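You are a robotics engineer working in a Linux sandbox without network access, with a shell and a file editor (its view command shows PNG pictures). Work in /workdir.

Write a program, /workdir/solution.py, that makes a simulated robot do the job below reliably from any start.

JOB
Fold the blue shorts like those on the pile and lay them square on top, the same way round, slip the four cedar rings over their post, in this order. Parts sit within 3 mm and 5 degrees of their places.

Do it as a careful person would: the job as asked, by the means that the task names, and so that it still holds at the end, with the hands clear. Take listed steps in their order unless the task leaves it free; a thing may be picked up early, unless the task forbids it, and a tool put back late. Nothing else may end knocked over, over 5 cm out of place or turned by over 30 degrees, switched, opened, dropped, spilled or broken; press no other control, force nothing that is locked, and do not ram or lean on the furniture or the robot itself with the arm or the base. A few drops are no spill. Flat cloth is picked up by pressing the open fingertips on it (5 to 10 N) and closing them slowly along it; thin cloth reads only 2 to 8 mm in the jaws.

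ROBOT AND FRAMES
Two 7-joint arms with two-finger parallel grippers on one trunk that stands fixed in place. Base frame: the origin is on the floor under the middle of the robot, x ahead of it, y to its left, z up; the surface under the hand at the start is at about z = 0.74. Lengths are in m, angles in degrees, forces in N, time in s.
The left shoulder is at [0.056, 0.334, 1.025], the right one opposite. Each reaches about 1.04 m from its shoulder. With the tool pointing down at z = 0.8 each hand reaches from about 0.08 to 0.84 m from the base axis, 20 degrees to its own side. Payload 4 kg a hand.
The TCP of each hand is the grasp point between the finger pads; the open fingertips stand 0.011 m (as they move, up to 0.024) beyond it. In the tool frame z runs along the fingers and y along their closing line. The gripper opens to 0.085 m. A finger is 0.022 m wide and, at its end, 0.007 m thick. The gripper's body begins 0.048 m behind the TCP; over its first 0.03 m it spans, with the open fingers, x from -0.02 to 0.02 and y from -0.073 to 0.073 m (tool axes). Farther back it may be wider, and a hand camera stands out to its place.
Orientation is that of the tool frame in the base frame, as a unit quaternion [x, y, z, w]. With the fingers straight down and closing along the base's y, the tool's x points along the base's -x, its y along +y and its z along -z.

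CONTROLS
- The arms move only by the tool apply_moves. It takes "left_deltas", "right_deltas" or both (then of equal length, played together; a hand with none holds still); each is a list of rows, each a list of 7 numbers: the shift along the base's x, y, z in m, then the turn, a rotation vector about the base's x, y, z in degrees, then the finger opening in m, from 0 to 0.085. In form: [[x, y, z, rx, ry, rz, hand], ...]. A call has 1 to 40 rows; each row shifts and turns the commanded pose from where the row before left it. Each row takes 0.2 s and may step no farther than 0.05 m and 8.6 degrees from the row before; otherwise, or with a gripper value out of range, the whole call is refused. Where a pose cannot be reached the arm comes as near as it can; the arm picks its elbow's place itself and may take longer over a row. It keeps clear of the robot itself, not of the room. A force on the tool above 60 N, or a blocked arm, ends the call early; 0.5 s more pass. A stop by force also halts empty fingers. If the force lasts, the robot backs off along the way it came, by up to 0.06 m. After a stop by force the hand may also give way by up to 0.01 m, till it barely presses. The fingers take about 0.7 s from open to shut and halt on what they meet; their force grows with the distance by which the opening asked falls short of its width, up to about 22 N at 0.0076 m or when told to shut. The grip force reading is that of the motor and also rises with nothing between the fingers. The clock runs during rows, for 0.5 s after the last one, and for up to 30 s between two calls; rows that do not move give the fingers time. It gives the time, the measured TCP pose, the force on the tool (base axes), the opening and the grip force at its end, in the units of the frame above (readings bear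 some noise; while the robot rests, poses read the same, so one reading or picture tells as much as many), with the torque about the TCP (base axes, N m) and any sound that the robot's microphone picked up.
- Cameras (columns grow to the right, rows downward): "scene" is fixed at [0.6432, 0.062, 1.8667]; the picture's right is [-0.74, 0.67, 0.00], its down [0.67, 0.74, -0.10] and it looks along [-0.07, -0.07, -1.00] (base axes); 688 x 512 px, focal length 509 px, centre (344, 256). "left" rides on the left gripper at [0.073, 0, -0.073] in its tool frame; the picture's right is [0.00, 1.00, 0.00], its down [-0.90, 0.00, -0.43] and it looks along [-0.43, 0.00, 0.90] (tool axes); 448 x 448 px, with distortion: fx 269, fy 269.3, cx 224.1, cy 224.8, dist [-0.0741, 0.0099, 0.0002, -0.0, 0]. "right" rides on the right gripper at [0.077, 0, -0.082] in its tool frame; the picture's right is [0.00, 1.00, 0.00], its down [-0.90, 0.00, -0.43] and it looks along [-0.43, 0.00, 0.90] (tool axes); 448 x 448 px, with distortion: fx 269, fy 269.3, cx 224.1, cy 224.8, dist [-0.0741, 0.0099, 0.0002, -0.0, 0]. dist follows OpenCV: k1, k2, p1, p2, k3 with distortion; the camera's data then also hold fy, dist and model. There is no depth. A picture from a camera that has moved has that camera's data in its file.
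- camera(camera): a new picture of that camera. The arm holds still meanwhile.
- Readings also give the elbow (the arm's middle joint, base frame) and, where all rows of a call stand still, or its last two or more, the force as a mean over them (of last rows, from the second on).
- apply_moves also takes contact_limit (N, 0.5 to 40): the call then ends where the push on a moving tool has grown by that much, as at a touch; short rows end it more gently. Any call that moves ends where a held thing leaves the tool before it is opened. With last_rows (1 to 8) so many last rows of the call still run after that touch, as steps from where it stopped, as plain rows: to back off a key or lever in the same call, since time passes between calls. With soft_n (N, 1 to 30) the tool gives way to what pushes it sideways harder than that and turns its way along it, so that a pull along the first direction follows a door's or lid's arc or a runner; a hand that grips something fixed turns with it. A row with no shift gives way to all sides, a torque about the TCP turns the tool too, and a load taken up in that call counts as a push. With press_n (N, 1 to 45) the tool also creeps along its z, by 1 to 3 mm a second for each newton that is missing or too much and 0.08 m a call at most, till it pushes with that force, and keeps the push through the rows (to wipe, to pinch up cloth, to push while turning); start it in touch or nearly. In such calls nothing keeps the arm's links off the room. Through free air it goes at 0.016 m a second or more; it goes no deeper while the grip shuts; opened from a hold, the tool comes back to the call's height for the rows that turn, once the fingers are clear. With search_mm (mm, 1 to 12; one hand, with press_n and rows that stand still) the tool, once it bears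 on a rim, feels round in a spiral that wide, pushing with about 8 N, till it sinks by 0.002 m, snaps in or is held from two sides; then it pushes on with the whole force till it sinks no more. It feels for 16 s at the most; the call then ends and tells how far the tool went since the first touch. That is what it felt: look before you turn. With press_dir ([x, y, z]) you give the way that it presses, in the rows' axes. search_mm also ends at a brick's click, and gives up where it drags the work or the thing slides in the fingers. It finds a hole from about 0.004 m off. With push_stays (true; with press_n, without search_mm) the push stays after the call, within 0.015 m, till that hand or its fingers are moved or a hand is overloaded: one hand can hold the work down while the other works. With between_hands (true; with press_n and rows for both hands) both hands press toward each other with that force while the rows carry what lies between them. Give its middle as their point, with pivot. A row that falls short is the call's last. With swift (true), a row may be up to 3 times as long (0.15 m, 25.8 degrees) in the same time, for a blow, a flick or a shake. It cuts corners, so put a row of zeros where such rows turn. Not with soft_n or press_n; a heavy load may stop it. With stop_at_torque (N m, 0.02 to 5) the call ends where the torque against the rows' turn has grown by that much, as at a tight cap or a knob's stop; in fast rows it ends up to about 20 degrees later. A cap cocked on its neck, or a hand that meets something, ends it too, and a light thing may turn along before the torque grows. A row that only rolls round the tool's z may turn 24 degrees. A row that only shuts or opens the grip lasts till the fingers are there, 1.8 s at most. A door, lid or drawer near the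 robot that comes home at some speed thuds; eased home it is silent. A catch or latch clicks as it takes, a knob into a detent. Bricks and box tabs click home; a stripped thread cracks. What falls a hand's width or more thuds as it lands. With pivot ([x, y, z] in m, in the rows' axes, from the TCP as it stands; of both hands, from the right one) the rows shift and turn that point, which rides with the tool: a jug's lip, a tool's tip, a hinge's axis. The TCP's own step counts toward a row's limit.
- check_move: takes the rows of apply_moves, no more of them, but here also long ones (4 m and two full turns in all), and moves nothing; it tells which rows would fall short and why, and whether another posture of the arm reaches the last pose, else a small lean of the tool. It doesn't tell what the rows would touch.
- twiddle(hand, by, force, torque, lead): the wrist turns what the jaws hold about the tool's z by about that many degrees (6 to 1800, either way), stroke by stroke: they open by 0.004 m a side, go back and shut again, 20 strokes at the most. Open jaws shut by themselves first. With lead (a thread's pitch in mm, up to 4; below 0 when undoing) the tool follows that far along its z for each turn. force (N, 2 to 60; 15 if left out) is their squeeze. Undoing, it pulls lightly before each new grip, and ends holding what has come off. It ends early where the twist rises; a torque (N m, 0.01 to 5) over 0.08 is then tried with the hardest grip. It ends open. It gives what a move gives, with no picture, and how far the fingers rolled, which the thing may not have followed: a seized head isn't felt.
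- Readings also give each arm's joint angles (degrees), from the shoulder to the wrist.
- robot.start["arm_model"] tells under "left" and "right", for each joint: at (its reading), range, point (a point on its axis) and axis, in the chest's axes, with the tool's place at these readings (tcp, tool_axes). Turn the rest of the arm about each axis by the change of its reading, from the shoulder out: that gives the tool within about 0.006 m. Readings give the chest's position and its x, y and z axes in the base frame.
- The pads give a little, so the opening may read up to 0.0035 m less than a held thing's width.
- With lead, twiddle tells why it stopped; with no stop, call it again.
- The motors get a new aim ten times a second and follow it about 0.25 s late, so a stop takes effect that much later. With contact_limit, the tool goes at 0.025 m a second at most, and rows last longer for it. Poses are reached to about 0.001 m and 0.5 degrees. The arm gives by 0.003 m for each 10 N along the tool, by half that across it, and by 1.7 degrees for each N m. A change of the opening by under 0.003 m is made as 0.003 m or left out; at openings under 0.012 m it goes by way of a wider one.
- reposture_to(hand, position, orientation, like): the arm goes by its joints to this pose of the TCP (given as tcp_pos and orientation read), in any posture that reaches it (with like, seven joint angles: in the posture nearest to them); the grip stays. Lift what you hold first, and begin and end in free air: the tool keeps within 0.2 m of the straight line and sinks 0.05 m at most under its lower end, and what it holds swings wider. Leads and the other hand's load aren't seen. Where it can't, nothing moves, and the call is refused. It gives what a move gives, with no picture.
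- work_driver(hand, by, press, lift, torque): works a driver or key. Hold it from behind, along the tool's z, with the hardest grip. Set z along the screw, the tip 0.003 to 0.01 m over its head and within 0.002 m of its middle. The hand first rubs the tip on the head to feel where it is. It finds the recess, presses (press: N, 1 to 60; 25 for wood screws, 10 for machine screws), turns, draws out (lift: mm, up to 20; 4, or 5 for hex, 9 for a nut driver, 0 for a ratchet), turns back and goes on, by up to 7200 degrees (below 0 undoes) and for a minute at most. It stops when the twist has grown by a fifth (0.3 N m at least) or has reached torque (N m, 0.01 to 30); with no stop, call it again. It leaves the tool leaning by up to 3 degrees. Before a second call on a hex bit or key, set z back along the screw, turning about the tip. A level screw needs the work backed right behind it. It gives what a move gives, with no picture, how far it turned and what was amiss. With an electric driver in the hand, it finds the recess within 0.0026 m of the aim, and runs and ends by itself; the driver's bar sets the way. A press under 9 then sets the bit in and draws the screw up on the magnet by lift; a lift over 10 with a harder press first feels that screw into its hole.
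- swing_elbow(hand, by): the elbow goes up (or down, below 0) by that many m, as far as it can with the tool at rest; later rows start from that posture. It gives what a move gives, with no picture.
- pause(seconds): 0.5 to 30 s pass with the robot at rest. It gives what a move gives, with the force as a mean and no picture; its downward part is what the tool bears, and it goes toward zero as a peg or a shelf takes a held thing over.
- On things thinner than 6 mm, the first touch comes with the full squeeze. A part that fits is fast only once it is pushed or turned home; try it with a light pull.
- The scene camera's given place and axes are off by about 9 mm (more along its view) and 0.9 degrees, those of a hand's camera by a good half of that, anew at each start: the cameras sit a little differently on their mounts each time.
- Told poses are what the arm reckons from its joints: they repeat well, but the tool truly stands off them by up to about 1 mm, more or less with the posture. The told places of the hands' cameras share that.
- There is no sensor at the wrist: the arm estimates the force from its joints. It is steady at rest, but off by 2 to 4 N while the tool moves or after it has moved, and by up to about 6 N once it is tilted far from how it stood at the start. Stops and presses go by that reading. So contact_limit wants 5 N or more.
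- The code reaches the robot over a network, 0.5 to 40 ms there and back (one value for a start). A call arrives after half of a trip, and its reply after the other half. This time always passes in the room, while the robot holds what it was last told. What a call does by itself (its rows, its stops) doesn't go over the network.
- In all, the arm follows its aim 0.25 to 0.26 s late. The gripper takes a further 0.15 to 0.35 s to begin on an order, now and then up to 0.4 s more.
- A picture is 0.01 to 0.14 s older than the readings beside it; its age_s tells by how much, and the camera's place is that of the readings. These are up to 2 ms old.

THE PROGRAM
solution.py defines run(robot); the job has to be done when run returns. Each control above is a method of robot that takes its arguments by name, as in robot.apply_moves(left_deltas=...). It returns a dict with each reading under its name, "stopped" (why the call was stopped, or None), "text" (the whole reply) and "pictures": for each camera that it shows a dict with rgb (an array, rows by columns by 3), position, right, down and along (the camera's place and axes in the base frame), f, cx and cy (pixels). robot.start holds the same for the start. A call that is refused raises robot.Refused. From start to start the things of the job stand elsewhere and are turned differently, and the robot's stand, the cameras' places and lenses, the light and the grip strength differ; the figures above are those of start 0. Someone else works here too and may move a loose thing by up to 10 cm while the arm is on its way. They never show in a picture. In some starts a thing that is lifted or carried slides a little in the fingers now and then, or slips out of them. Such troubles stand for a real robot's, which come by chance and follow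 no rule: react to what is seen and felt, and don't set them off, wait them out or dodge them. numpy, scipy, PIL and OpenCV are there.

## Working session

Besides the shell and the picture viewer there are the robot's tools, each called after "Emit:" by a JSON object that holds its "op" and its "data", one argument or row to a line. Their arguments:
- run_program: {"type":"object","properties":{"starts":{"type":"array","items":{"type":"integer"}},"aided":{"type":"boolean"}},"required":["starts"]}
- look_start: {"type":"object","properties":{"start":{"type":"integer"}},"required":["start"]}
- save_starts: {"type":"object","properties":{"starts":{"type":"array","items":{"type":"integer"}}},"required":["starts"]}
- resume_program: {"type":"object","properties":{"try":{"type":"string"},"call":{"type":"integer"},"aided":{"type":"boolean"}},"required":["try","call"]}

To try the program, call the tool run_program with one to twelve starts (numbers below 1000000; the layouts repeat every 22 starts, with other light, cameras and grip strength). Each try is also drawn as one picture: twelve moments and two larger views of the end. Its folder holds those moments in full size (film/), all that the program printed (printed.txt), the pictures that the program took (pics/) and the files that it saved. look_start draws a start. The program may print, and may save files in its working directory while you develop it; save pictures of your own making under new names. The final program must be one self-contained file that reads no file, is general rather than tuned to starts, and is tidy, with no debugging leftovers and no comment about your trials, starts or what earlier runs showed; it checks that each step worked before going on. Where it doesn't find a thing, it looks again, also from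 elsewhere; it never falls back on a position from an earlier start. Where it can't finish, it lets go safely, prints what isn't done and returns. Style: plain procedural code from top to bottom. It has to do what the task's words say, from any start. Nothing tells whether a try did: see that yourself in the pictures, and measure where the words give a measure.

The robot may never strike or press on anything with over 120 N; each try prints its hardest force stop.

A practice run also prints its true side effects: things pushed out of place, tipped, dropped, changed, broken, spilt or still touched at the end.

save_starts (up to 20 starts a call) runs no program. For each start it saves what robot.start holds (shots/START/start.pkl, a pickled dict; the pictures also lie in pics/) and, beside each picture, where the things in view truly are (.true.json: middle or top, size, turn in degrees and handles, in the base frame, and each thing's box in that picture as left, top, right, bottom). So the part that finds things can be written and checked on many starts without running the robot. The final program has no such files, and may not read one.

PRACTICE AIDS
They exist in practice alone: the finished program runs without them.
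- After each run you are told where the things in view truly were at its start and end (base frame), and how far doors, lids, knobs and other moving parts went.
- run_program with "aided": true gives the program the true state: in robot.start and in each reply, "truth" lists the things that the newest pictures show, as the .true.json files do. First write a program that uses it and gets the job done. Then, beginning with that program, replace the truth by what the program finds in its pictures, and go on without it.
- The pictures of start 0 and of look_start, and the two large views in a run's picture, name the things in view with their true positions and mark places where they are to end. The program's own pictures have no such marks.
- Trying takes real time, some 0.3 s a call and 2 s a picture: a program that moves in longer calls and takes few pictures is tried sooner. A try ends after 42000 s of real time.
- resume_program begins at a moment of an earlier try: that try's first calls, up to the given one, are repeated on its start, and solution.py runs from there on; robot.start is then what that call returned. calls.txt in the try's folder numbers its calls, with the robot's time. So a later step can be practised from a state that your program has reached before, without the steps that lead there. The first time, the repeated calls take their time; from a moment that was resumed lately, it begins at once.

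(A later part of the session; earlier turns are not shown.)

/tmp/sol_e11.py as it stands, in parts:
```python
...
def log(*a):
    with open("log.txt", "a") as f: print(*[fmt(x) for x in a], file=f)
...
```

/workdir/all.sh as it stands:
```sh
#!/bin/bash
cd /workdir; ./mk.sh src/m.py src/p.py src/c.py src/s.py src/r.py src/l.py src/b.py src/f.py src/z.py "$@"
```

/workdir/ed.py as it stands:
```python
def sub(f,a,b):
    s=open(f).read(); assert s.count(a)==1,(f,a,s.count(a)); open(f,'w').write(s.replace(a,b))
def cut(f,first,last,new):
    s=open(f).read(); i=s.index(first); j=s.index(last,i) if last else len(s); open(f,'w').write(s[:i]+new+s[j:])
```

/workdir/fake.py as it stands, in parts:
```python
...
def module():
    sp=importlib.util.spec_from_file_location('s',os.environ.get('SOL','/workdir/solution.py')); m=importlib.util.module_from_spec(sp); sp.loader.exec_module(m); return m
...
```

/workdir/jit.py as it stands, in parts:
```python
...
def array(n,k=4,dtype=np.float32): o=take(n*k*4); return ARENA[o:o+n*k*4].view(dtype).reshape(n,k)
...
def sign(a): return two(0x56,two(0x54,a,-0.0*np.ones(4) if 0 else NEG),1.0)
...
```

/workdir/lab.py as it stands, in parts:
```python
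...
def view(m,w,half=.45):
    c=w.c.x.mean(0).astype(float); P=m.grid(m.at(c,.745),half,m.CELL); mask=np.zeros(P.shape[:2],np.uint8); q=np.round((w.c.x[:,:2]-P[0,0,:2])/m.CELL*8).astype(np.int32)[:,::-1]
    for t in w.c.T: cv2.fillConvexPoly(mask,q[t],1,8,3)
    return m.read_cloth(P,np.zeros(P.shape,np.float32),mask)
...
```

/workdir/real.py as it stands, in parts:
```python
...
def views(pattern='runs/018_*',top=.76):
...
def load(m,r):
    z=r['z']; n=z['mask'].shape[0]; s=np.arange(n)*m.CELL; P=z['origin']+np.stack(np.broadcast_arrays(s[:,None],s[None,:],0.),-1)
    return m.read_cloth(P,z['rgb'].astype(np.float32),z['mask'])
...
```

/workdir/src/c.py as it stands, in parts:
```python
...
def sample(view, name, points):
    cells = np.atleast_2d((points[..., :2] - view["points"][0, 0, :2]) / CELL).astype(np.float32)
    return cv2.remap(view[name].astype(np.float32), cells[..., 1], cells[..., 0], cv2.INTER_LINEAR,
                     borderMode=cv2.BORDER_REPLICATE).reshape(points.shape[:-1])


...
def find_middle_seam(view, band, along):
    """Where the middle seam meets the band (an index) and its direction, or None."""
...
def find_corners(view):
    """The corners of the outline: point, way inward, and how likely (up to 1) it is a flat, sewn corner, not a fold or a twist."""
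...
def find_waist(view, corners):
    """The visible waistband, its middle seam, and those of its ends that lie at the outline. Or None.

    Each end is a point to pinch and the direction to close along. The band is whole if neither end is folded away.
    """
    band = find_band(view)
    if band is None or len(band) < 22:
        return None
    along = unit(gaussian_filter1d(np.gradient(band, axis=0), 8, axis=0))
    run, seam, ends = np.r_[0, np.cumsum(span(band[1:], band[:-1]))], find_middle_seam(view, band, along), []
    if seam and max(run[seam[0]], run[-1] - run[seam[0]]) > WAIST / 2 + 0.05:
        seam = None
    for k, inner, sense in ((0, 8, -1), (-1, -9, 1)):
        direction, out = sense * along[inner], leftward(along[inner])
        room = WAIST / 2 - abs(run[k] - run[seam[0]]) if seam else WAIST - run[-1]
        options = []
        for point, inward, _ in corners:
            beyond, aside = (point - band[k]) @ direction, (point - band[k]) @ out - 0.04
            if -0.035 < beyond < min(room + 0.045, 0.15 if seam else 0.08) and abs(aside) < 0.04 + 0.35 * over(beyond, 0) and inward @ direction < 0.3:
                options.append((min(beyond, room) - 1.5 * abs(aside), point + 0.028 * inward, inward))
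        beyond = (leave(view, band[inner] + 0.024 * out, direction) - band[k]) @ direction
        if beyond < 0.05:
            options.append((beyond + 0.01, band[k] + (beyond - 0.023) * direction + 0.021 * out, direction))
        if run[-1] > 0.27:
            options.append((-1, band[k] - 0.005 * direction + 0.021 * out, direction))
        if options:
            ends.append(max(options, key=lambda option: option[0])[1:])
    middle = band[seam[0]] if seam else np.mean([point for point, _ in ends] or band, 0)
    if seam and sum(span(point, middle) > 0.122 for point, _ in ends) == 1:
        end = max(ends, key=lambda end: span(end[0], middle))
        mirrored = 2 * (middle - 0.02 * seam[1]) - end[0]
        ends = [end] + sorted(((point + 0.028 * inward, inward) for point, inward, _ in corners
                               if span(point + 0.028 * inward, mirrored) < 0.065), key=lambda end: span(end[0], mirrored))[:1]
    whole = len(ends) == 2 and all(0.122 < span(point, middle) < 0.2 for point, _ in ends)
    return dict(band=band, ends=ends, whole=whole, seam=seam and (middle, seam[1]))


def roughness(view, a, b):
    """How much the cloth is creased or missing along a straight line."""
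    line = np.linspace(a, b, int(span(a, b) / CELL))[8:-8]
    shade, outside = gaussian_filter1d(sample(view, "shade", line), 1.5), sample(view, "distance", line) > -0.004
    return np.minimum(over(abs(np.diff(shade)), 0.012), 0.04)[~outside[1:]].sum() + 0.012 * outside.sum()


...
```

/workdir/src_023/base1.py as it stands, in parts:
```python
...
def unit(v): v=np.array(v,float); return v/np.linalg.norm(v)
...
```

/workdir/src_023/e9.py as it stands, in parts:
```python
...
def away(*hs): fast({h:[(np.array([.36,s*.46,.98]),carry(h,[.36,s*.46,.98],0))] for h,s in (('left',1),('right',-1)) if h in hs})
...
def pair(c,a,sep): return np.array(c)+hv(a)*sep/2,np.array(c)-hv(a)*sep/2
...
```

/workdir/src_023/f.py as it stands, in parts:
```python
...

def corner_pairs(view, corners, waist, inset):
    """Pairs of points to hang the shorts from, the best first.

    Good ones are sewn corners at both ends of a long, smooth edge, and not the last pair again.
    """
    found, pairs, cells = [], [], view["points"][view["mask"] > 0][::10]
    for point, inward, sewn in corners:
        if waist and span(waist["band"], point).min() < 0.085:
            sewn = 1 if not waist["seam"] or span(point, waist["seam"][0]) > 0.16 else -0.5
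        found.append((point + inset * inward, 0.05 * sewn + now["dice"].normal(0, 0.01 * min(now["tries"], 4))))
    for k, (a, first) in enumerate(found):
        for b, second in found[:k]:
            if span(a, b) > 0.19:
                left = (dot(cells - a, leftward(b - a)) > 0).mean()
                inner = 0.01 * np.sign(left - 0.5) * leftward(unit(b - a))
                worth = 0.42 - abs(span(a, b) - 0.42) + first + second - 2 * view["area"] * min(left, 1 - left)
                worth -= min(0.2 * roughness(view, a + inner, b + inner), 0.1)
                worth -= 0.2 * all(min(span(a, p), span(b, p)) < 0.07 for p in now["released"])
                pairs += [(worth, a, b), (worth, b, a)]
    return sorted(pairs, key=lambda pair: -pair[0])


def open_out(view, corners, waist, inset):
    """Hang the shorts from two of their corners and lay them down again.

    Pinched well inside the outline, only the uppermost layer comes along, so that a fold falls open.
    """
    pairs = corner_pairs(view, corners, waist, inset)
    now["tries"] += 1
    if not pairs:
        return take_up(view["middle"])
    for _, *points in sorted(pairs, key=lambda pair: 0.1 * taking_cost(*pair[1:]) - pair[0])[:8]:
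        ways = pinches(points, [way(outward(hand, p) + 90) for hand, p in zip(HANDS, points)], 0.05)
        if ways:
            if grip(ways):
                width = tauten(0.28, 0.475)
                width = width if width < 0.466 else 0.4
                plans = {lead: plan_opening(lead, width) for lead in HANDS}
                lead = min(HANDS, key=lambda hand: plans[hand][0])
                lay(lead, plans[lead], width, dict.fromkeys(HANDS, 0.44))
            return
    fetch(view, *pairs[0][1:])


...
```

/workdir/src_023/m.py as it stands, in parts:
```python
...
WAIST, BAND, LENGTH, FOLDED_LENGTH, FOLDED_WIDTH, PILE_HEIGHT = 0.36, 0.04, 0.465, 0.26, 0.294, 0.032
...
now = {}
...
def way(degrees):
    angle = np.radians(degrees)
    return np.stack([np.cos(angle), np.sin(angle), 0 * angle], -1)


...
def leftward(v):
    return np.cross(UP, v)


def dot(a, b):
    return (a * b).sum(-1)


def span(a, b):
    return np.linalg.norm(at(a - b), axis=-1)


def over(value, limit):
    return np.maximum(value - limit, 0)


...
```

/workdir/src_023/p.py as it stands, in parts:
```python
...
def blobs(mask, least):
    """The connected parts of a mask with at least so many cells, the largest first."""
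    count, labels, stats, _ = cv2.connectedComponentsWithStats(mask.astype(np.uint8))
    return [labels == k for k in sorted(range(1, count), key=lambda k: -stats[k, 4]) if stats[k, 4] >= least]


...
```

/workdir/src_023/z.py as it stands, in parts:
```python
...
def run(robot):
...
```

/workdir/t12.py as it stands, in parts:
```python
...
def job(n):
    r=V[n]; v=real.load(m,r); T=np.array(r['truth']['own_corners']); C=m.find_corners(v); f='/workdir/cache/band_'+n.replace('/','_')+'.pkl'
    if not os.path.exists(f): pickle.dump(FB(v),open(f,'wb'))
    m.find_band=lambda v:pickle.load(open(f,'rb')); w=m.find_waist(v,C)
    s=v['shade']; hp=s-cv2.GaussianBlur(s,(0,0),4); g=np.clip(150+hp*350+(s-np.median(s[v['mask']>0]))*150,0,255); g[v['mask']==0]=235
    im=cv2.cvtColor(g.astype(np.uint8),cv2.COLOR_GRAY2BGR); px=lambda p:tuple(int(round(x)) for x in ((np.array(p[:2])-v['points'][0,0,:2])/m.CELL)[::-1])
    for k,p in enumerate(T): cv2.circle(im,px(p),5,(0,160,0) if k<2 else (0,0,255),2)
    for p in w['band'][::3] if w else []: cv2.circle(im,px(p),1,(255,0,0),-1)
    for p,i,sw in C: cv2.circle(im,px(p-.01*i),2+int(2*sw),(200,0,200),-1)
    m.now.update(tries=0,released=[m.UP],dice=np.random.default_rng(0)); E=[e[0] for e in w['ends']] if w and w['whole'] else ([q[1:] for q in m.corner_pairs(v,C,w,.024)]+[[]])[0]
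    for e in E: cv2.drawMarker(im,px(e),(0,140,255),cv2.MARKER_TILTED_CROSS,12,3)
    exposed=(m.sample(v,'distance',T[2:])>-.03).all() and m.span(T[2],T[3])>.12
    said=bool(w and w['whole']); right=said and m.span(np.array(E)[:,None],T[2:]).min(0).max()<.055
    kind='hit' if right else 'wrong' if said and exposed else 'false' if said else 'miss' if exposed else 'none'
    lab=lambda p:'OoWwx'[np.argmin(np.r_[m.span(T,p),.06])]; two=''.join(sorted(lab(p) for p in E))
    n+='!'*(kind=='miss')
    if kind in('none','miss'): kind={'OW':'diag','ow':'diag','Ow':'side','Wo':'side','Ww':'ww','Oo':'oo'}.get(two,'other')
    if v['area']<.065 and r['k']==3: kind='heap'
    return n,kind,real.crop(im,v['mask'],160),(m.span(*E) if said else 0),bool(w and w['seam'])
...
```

View /workdir/v/a.png

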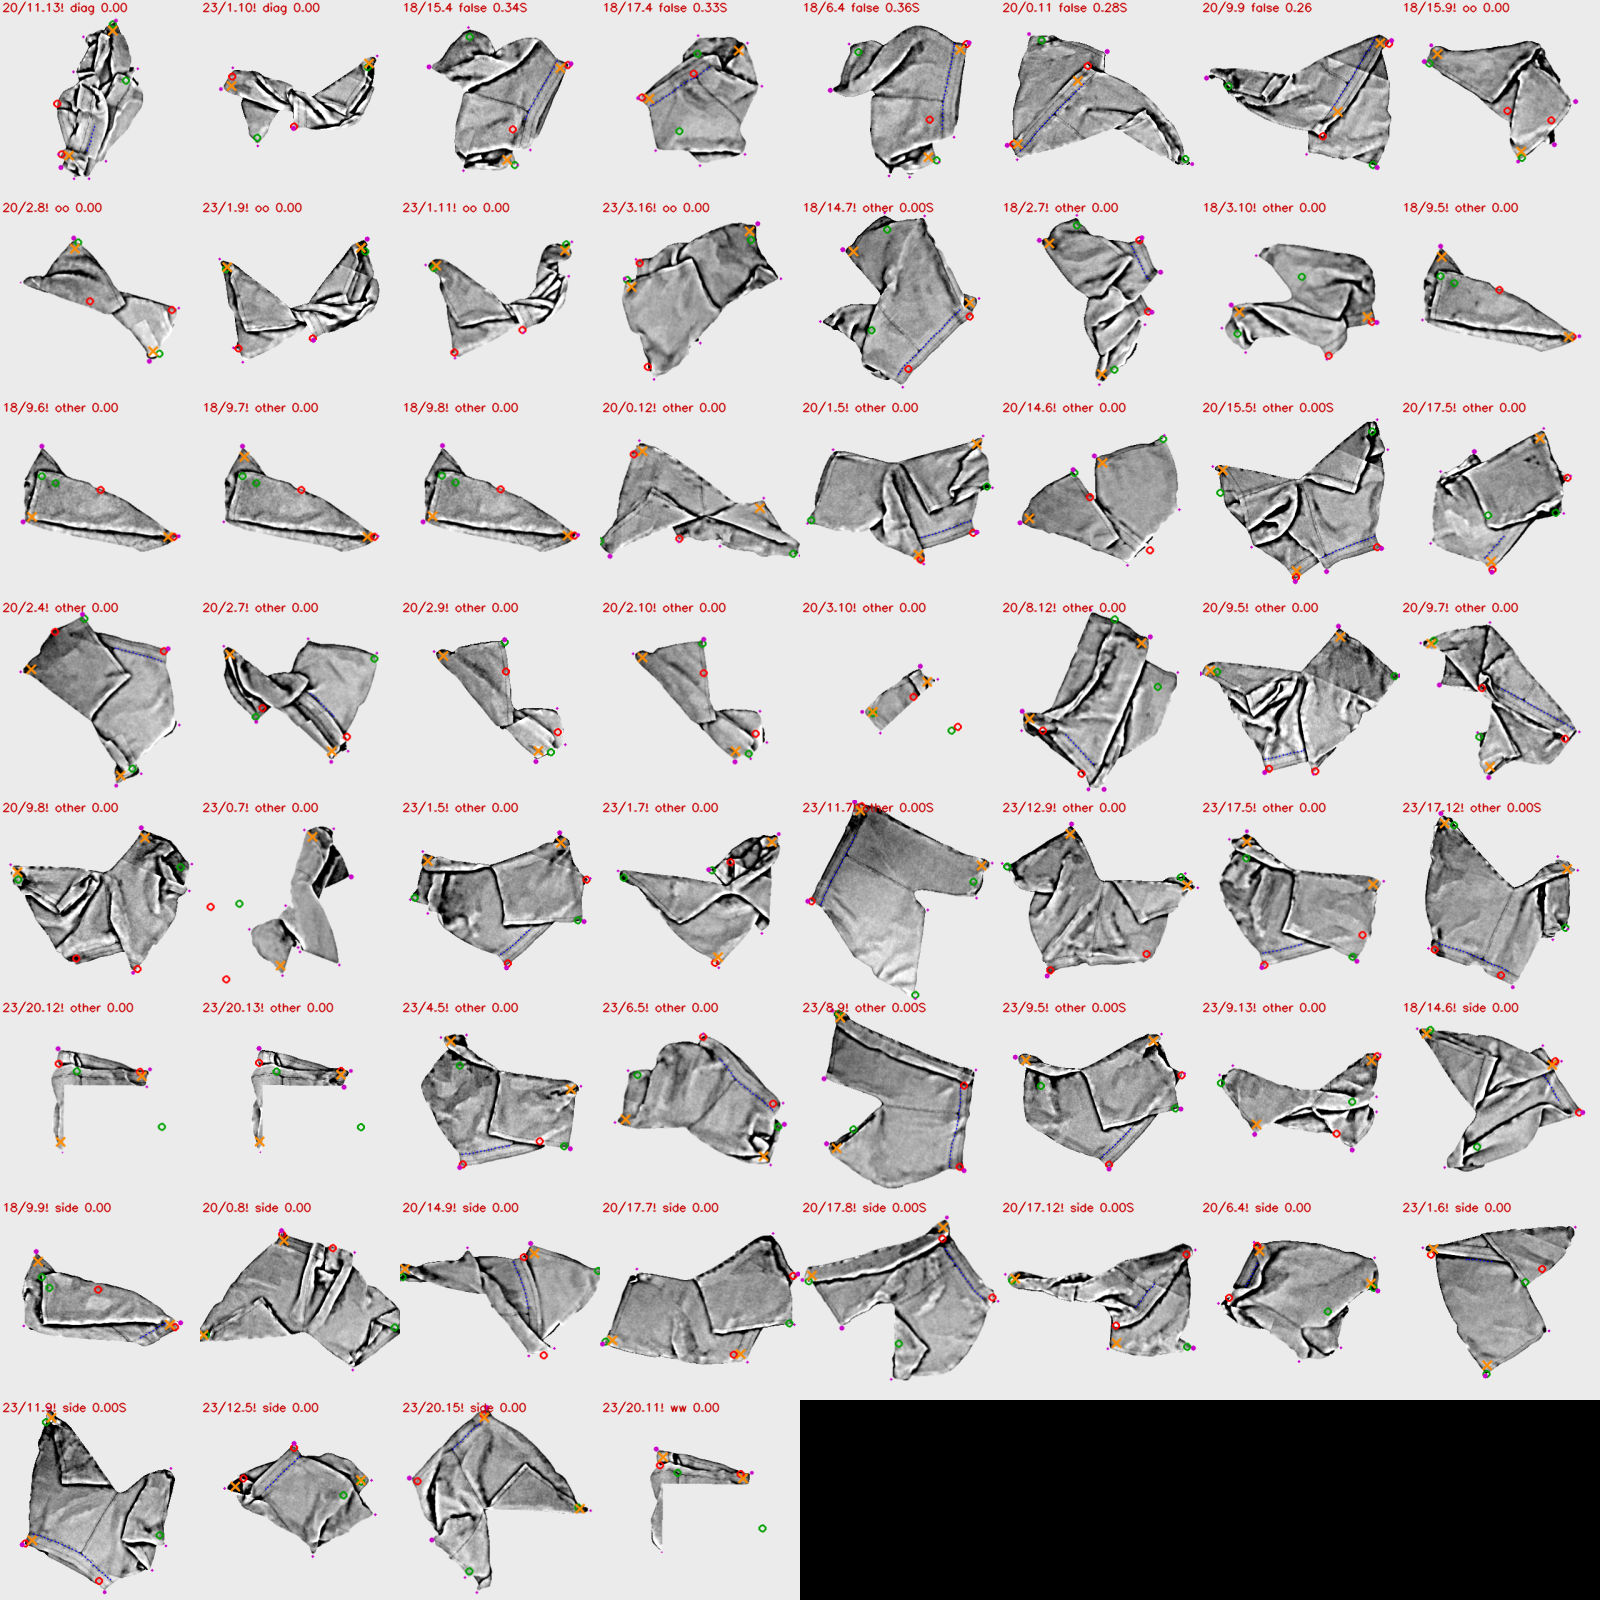

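```bash
cd /workdir && export OMP_NUM_THREADS=1 && cat > y4.py <<'E'
import sys,real,cv2,numpy as np,pickle
from fake import module
m=module(); m.now['pile']=(np.array([9,9,0.]),m.way(0)); V={r['d'].split('/')[-1][1:3]+'/'+r['name']:r for r in real.views('runs/0[12][0-9]_*') if r['k']>2 and r['truth'].get('own_corners') and '/022' not in r['d']}
np.set_printoptions(precision=3,suppress=True)
for n in sys.argv[1:]:
    r=V[n]; v=real.load(m,r); T=np.array(r['truth']['own_corners']); C=m.find_corners(v); m.find_band=lambda v:pickle.load(open('/workdir/cache/band_'+n.replace('/','_')+'.pkl','rb')); w=m.find_waist(v,C)
    print(n,'W',T[2:,:2].tolist(),'band',w['band'][0,:2],w['band'][-1,:2],'seam',w['seam'],'ends',[e[0][:2] for e in w['ends']],w['whole'],'corners',[c[0][:2] for c in C])
E
python3 y4.py 23/11.7 23/11.8 23/8.9 23/11.9 23/17.12 20/17.8 18/15.4 18/17.4 18/6.4
```

```text
23/11.7 W [[0.719, 0.323], [1.022, 0.163]] band [0.708 0.293] [0.928 0.182] seam (array([0.753, 0.273, 0.745]), array([-0.686, -0.728, -0.   ])) ends [array([0.734, 0.305])] False corners [array([ 0.415, -0.004]), array([ 0.689, -0.041]), array([ 0.737, -0.2  ]), array([ 0.839, -0.246]), array([1.029, 0.179]), array([0.722, 0.324])]
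23/11.8 W [[0.701, 0.345], [1.009, 0.251]] band [0.696 0.312] [0.969 0.224] seam None ends [array([0.717, 0.327]), array([0.999, 0.229])] True corners [array([ 0.443, -0.015]), array([ 0.671, -0.037]), array([ 0.859, -0.156]), array([1.022, 0.243]), array([0.704, 0.346])]
23/8.9 W [[0.802, -0.226], [0.542, -0.211]] band [ 0.794 -0.214] [ 0.54 -0.18] seam (array([ 0.713, -0.21 ,  0.745]), array([0.078, 0.997, 0.   ])) ends [array([ 0.556, -0.203]), array([ 0.832, -0.232])] False corners [array([ 0.537, -0.219]), array([ 0.847, -0.256]), array([1.037, 0.189]), array([0.829, 0.214]), array([0.612, 0.205])]
23/11.9 W [[0.633, 0.308], [0.513, 0.073]] band [0.517 0.037] [0.664 0.287] seam (array([0.599, 0.129, 0.745]), array([ 0.88 , -0.475, -0.   ])) ends [array([0.641, 0.284]), array([0.514, 0.054])] False corners [array([ 0.553, -0.09 ]), array([ 0.631, -0.135]), array([ 0.864, -0.152]), array([1.058, 0.233]), array([0.633, 0.308]), array([0.486, 0.054])]
23/17.12 W [[0.493, -0.026], [0.574, 0.187]] band [ 0.506 -0.048] [0.597 0.178] seam (array([0.543, 0.03 , 0.745]), array([ 0.933, -0.36 , -0.   ])) ends [array([0.574, 0.174]), array([ 0.493, -0.057])] False corners [array([ 0.465, -0.062]), array([ 0.615, -0.188]), array([ 0.647, -0.232]), array([ 0.83 , -0.261]), array([ 0.863, -0.209]), array([1.001, 0.163]), array([0.582, 0.197])]
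20/17.8 W [[0.981, -0.173], [0.793, -0.333]] band [ 0.95  -0.182] [ 0.791 -0.301] seam (array([ 0.902, -0.212,  0.745]), array([-0.627,  0.779, -0.   ])) ends [array([ 0.795, -0.326]), array([ 1.014, -0.173])] False corners [array([ 0.783, -0.341]), array([ 1.04 , -0.184]), array([0.853, 0.266]), array([0.706, 0.148]), array([ 0.538, -0.018])]
18/15.4 W [[0.655, 0.147], [0.862, -0.029]] band [0.874 0.006] [0.682 0.11 ] seam (array([0.72 , 0.093, 0.745]), array([0.311, 0.95 , 0.   ])) ends [array([ 0.852, -0.005]), array([0.559, 0.166])] True corners [array([0.547, 0.141]), array([0.599, 0.097]), array([ 0.862, -0.028]), array([0.973, 0.289]), array([0.856, 0.406]), array([0.533, 0.3  ])]
18/17.4 W [[0.734, -0.028], [0.659, 0.138]] band [0.632 0.109] [ 0.757 -0.084] seam (array([ 0.719, -0.027,  0.745]), array([-0.679, -0.734, -0.   ])) ends [array([0.654, 0.114]), array([ 0.807, -0.172])] True corners [array([ 0.483, -0.185]), array([ 0.694, -0.236]), array([ 0.826, -0.193]), array([ 0.846, -0.046]), array([0.655, 0.139]), array([0.495, 0.086]), array([ 0.45 , -0.052])]
18/6.4 W [[0.591, 0.143], [0.833, 0.025]] band [0.835 0.063] [0.558 0.104] seam (array([0.653, 0.099, 0.745]), array([0.108, 0.994, 0.   ])) ends [array([0.815, 0.045]), array([0.472, 0.148])] True corners [array([0.46 , 0.123]), array([0.544, 0.072]), array([0.831, 0.026]), array([0.827, 0.393]), array([0.688, 0.451]), array([0.422, 0.272]), array([0.418, 0.207])]
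```

```bash
cd /workdir && export OMP_NUM_THREADS=1 && python3 - <<'E'
from ed import *
sub('src/c.py','WAIST / 2 + 0.05:','WAIST / 2 + 0.012:')
cut('src/c.py','    if seam and sum(span(point, middle) > 0.122','    whole = len(ends)','')
E
./all.sh && python3 t12.py 200 8 wrong false diag; python3 y4.py 23/11.7 23/11.8 23/4.6 23/17.6 23/4.9
```

```text
Counter({'other': 135, 'hit': 57, 'side': 32, 'heap': 20, 'diag': 14, 'oo': 9, 'false': 4, 'ww': 1})
23/11.7 W [[0.719, 0.323], [1.022, 0.163]] band [0.708 0.293] [0.928 0.182] seam None ends [array([0.734, 0.305])] False corners [array([ 0.415, -0.004]), array([ 0.689, -0.041]), array([ 0.737, -0.2  ]), array([ 0.839, -0.246]), array([1.029, 0.179]), array([0.722, 0.324])]
23/11.8 W [[0.701, 0.345], [1.009, 0.251]] band [0.696 0.312] [0.969 0.224] seam None ends [array([0.717, 0.327]), array([0.999, 0.229])] True corners [array([ 0.443, -0.015]), array([ 0.671, -0.037]), array([ 0.859, -0.156]), array([1.022, 0.243]), array([0.704, 0.346])]
23/4.6 W [[0.685, 0.386], [1.016, 0.456]] band [0.683 0.351] [1.031 0.419] seam None ends [array([0.693, 0.377]), array([1.024, 0.44 ])] True corners [array([0.625, 0.401]), array([0.84 , 0.016]), array([1.048, 0.42 ]), array([1.041, 0.456]), array([0.667, 0.595])]
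23/17.6 W [[0.667, 0.147], [1.009, 0.187]] band [0.703 0.113] [0.797 0.139] seam None ends [] False corners [array([0.595, 0.141]), array([ 0.831, -0.234]), array([1.024, 0.187]), array([0.643, 0.346])]
23/4.9 W [[0.705, 0.407], [1.003, 0.406]] band [0.723 0.372] [0.803 0.391] seam None ends [array([0.724, 0.394])] False corners [array([0.832, 0.035]), array([0.87, 0.05]), array([1.077, 0.43 ]), array([0.706, 0.432]), array([0.701, 0.404])]
```

View /workdir/v/a.png

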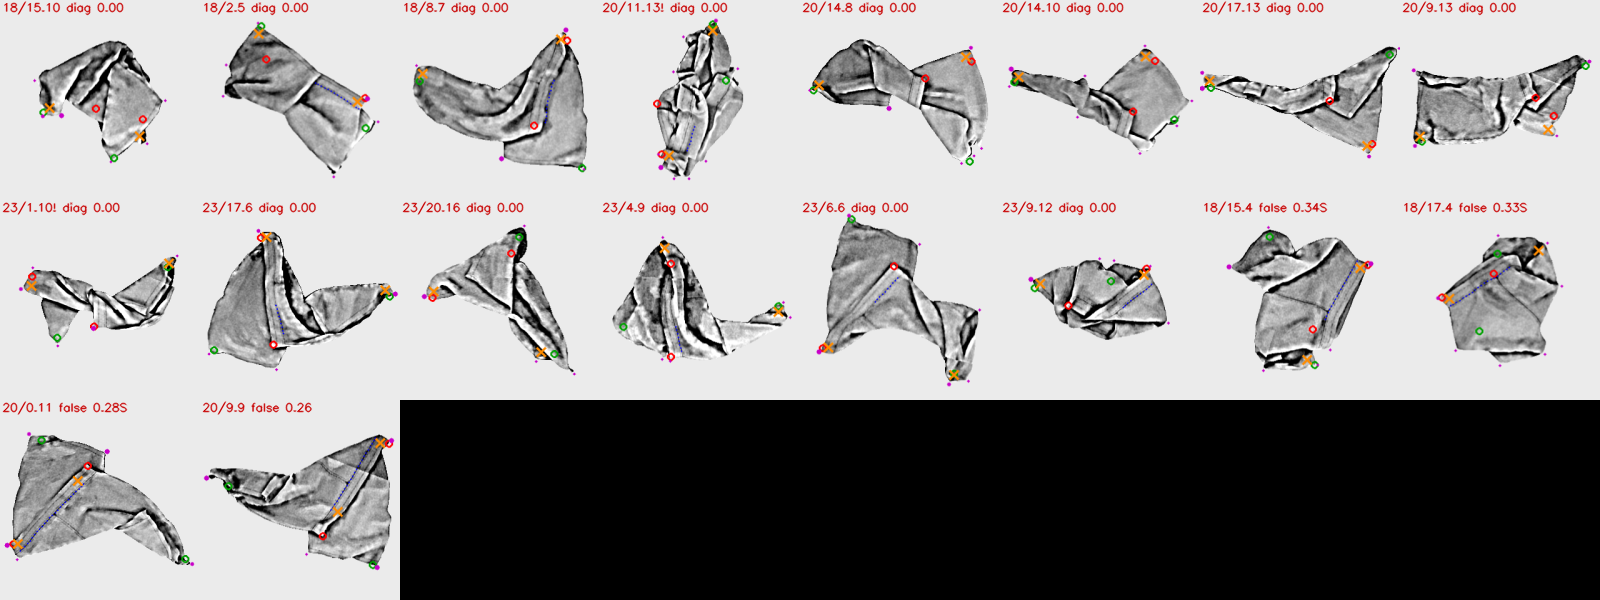

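```bash
cd /workdir && export OMP_NUM_THREADS=1 && python3 - <<'E'
from ed import *
sub('src/c.py','''            if -0.035 < beyond < min(room + 0.045, 0.15 if seam else 0.08) and abs(aside) < 0.04 + 0.35 * over(beyond, 0) and inward @ direction < 0.3:
                options''','''            in_line = abs(aside) < 0.04 + 0.35 * over(beyond, 0) and inward @ direction < 0.3
            joined = sample(view, "distance", np.linspace(band[inner] + 0.02 * out, point + 0.028 * inward, 20)).max() < 0
            if -0.035 < beyond < min(room + 0.045, 0.15 if seam else 0.11) and in_line and joined:
                options''')
sub('src/c.py','band[k] - 0.005 * direction + 0.021 * out','band[k] + min((WAIST - run[-1]) / 2 - 0.015, 0.025) * direction + 0.021 * out')
E
./all.sh && python3 t12.py 200 8 wrong false other23
```

```text
Counter({'other': 130, 'hit': 62, 'side': 30, 'heap': 20, 'diag': 14, 'oo': 9, 'false': 6, 'ww': 1})
```

View /workdir/v/a.png

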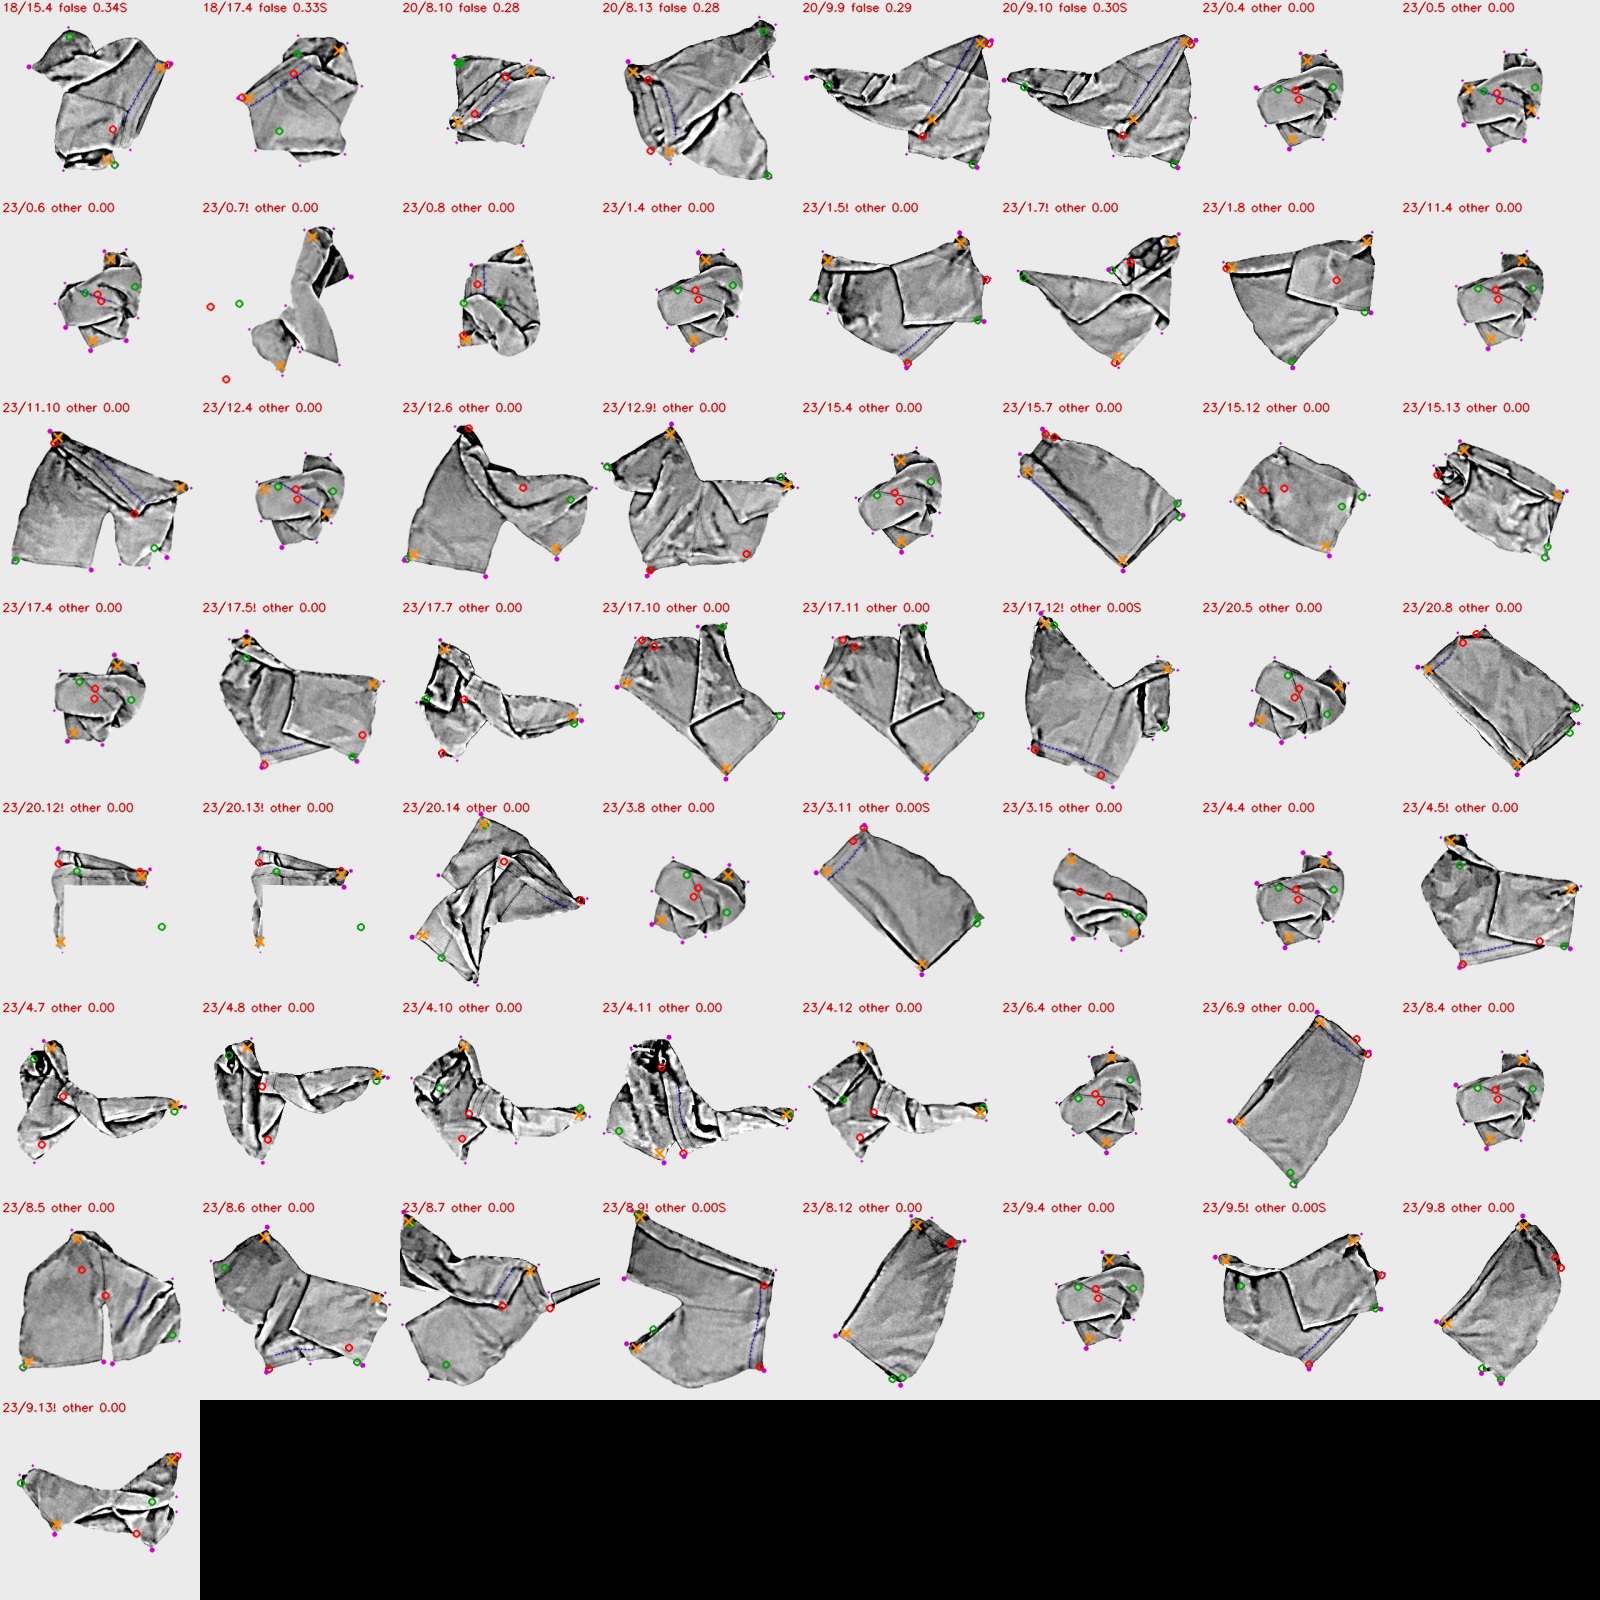

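```bash
cd /workdir && export OMP_NUM_THREADS=1 && python3 - <<'E'
from ed import *
sub('src/c.py','''    run, seam, ends = np.r_[0, np.cumsum(span(band[1:], band[:-1]))], find_middle_seam(view, band, along), []
''','''    run, seam, ends, sides = np.r_[0, np.cumsum(span(band[1:], band[:-1]))], find_middle_seam(view, band, along), [], []
''')
sub('src/c.py','''            ends.append(max(options, key=lambda option: option[0])[1:])
''','''            ends.append(max(options, key=lambda option: option[0])[1:])
            if not seam or span(ends[-1][0], band[seam[0]]) > 0.13:
                sides.append((ends[-1][0], unit(0.25 * direction - out)))
''')
sub('src/c.py','return dict(band=band, ends=ends, whole=whole,','return dict(band=band, ends=ends, sides=sides, whole=whole,')
sub('src/c.py','''    Each end is a point to pinch and the direction to close along. The band is whole if neither end is folded away.
''','''    Each end is a point to pinch and the direction to close along; sides tells how the side seams run from them.
    The band is whole if neither end is folded away.
''')
cut('src/f.py','def corner_pairs','def open_out','''def corner_pairs(view, corners, waist, inset):
    """Pairs of points to hang the shorts from, the best first.

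    Good ones are sewn corners at both ends of a long, smooth edge, best of all a side seam. Bad ones have a twist
    between them, or are the last pair again.
    """
    found, pairs, cells = [], [], view["points"][view["mask"] > 0][::10]
    lobes = [view["points"][lobe][::5] for lobe in blobs(view["distance"] < -0.043, 12)]
    for point, inward, sewn in corners:
        if waist and span(waist["band"], point).min() < 0.085:
            sewn = 1 if not waist["seam"] or span(point, waist["seam"][0]) > 0.16 else -0.5
        lobe = min(((span(lobe, point).min(), k) for k, lobe in enumerate(lobes + [point + 0.16 * inward[None]])))[1]
        found.append((point + inset * inward, 0.05 * sewn + now["dice"].normal(0, 0.01 * min(now["tries"], 4)), lobe))
    for k, (a, first, lobe) in enumerate(found):
        for b, second, second_lobe in found[:k]:
            if span(a, b) > 0.19:
                left = (dot(cells - a, leftward(b - a)) > 0).mean()
                inner = 0.01 * np.sign(left - 0.5) * leftward(unit(b - a))
                worth = 0.42 - abs(span(a, b) - 0.42) + first + second - 2 * view["area"] * min(left, 1 - left)
                worth -= min(0.2 * roughness(view, a + inner, b + inner), 0.1) + 0.2 * (lobe != second_lobe)
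                worth -= 0.2 * all(min(span(a, p), span(b, p)) < 0.07 for p in now["released"])
                for end, side in waist["sides"] if waist else []:
                    worth += sum(max(0.6 * (unit(q - p) @ side - 0.8), -0.06) for p, q in ((a, b), (b, a)) if span(p, end) < 0.05)
                pairs += [(worth, a, b), (worth, b, a)]
    return sorted(pairs, key=lambda pair: -pair[0])


''')
sub('t12.py',"    if v['area']<.065 and r['k']==3: kind='heap'","    if v['area']<.07: kind='heap'\n    if 'halve [' in open(r['d']+'/log.txt').read().split(f\"VIEW {r['k']} \")[0].split('\\nVIEW')[-1]: kind='strip'")
E
./all.sh && python3 t12.py 178 9 other23 side23 diag23 oo23 ww23
```

```text
Counter({'other': 75, 'hit': 62, 'heap': 57, 'side': 44, 'strip': 14, 'diag': 9, 'oo': 6, 'false': 5})
```

View /workdir/v/a.png

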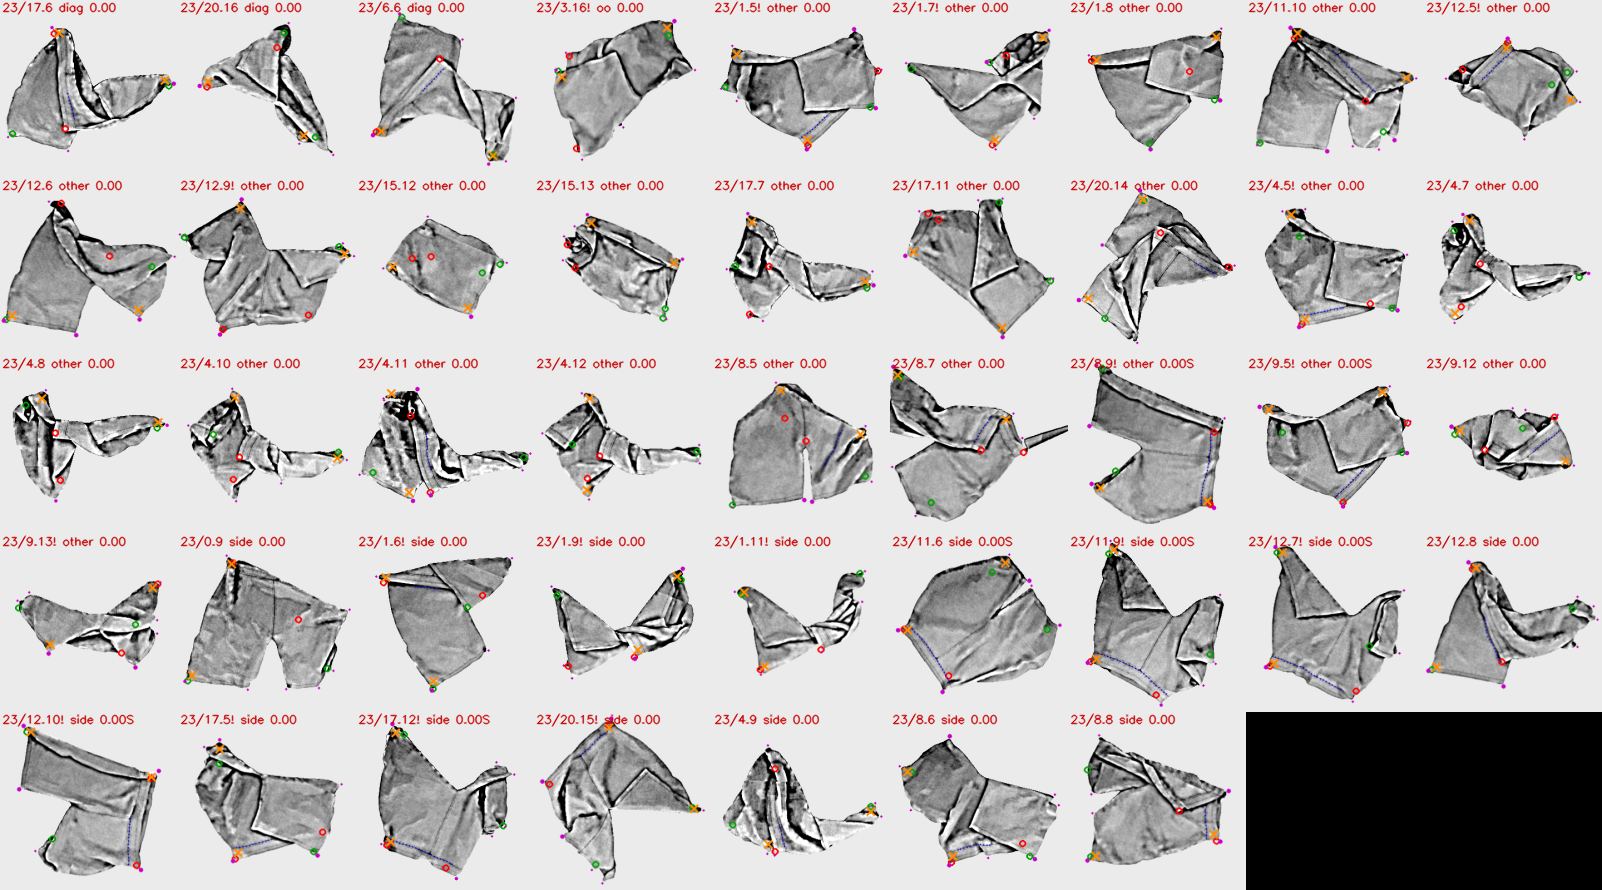

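```bash
cd /workdir && export OMP_NUM_THREADS=1 && sed -i 's/+ 0.2 \* (lobe != second_lobe)/+ 0.3 * (lobe != second_lobe)/' src/f.py && ./all.sh && python3 pk.py 023 320 6 8 9 15 3 | cut -c1-420; cp v/a.png v/b.png; python3 side.py 023 320 _end 6 8 9 15 3; python3 -c "
import cv2,numpy as np
a,b=cv2.imread('v/b.png'),cv2.imread('v/a.png'); b=cv2.resize(b,(a.shape[1],b.shape[0]*a.shape[1]//b.shape[1])); cv2.imwrite('v/a.png',np.vstack([a,b]))"; grep -h -B8 '> halve' runs/023_*/log.txt | grep -o 'VIEW [0-9]* pic [0-9]* [0-9.]*'
```

```text
6 ["VARIANT [0.04, 0.055, 0.05, 'brush', 0]"] corners [[-17, 17, 11], [-8, 274, 9], [189, 299, 7], [253, 38, 5]] own [[180, 257, 18], [188, 286, 2], [227, 232, 3], [256, 182, 7]] neck [250, 66, 20] c [107, 141, 13] top 0.049 {'lies_open': 0.3}
8 ["VARIANT [0.03, 0.045, 0.05, 'brush', 0]"] corners [[-21, 13, 14], [7, 282, 14], [180, 283, 3], [261, 23, 14]] own [[190, 257, 4], [163, 268, 5], [256, 186, 13], [240, 168, 1]] neck [262, 28, 6] c [109, 130, 14] top 0.048 {'lies_open': 0.3}
9 ["VARIANT [0.04, 0.055, 0.062, 'sweep', 0]"] corners [[-25, 41, 9], [-5, 305, 3], [259, 237, 11], [283, 26, 1]] own [[146, 288, 13], [208, 239, 6], [263, 184, 2], [260, 226, 26]] neck [272, 47, 4] c [113, 147, 14] top 0.051 {'lies_open': 0.32}
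15 ["VARIANT [0.04, 0.055, 0.05, 'brush', 0]"] corners [[-5, 19, 8], [-16, 265, 8], [197, 284, 1], [243, 24, 11]] own [[200, 273, 4], [137, 293, 13], [268, 150, 41], [256, 174, 16]] neck [234, 31, 22] c [113, 134, 14] top 0.049 {'lies_open': 0.29}
3 ["VARIANT [0.04, 0.055, 0.062, 'sweep', 0]"] corners [[41, 8, 26], [30, 291, 15], [292, 198, 12], [282, 4, 7]] own [[217, 270, -1], [177, 275, 2], [291, 199, 2], [289, 147, -6]] neck [287, 26, 13] c [141, 133, 13] top 0.055 {'lies_open': 0.31}
VIEW 6 pic 32 0.207
VIEW 9 pic 41 0.222
VIEW 7 pic 32 0.211
VIEW 10 pic 37 0.227
VIEW 8 pic 43 0.215
VIEW 11 pic 44 0.196
VIEW 7 pic 35 0.203
```

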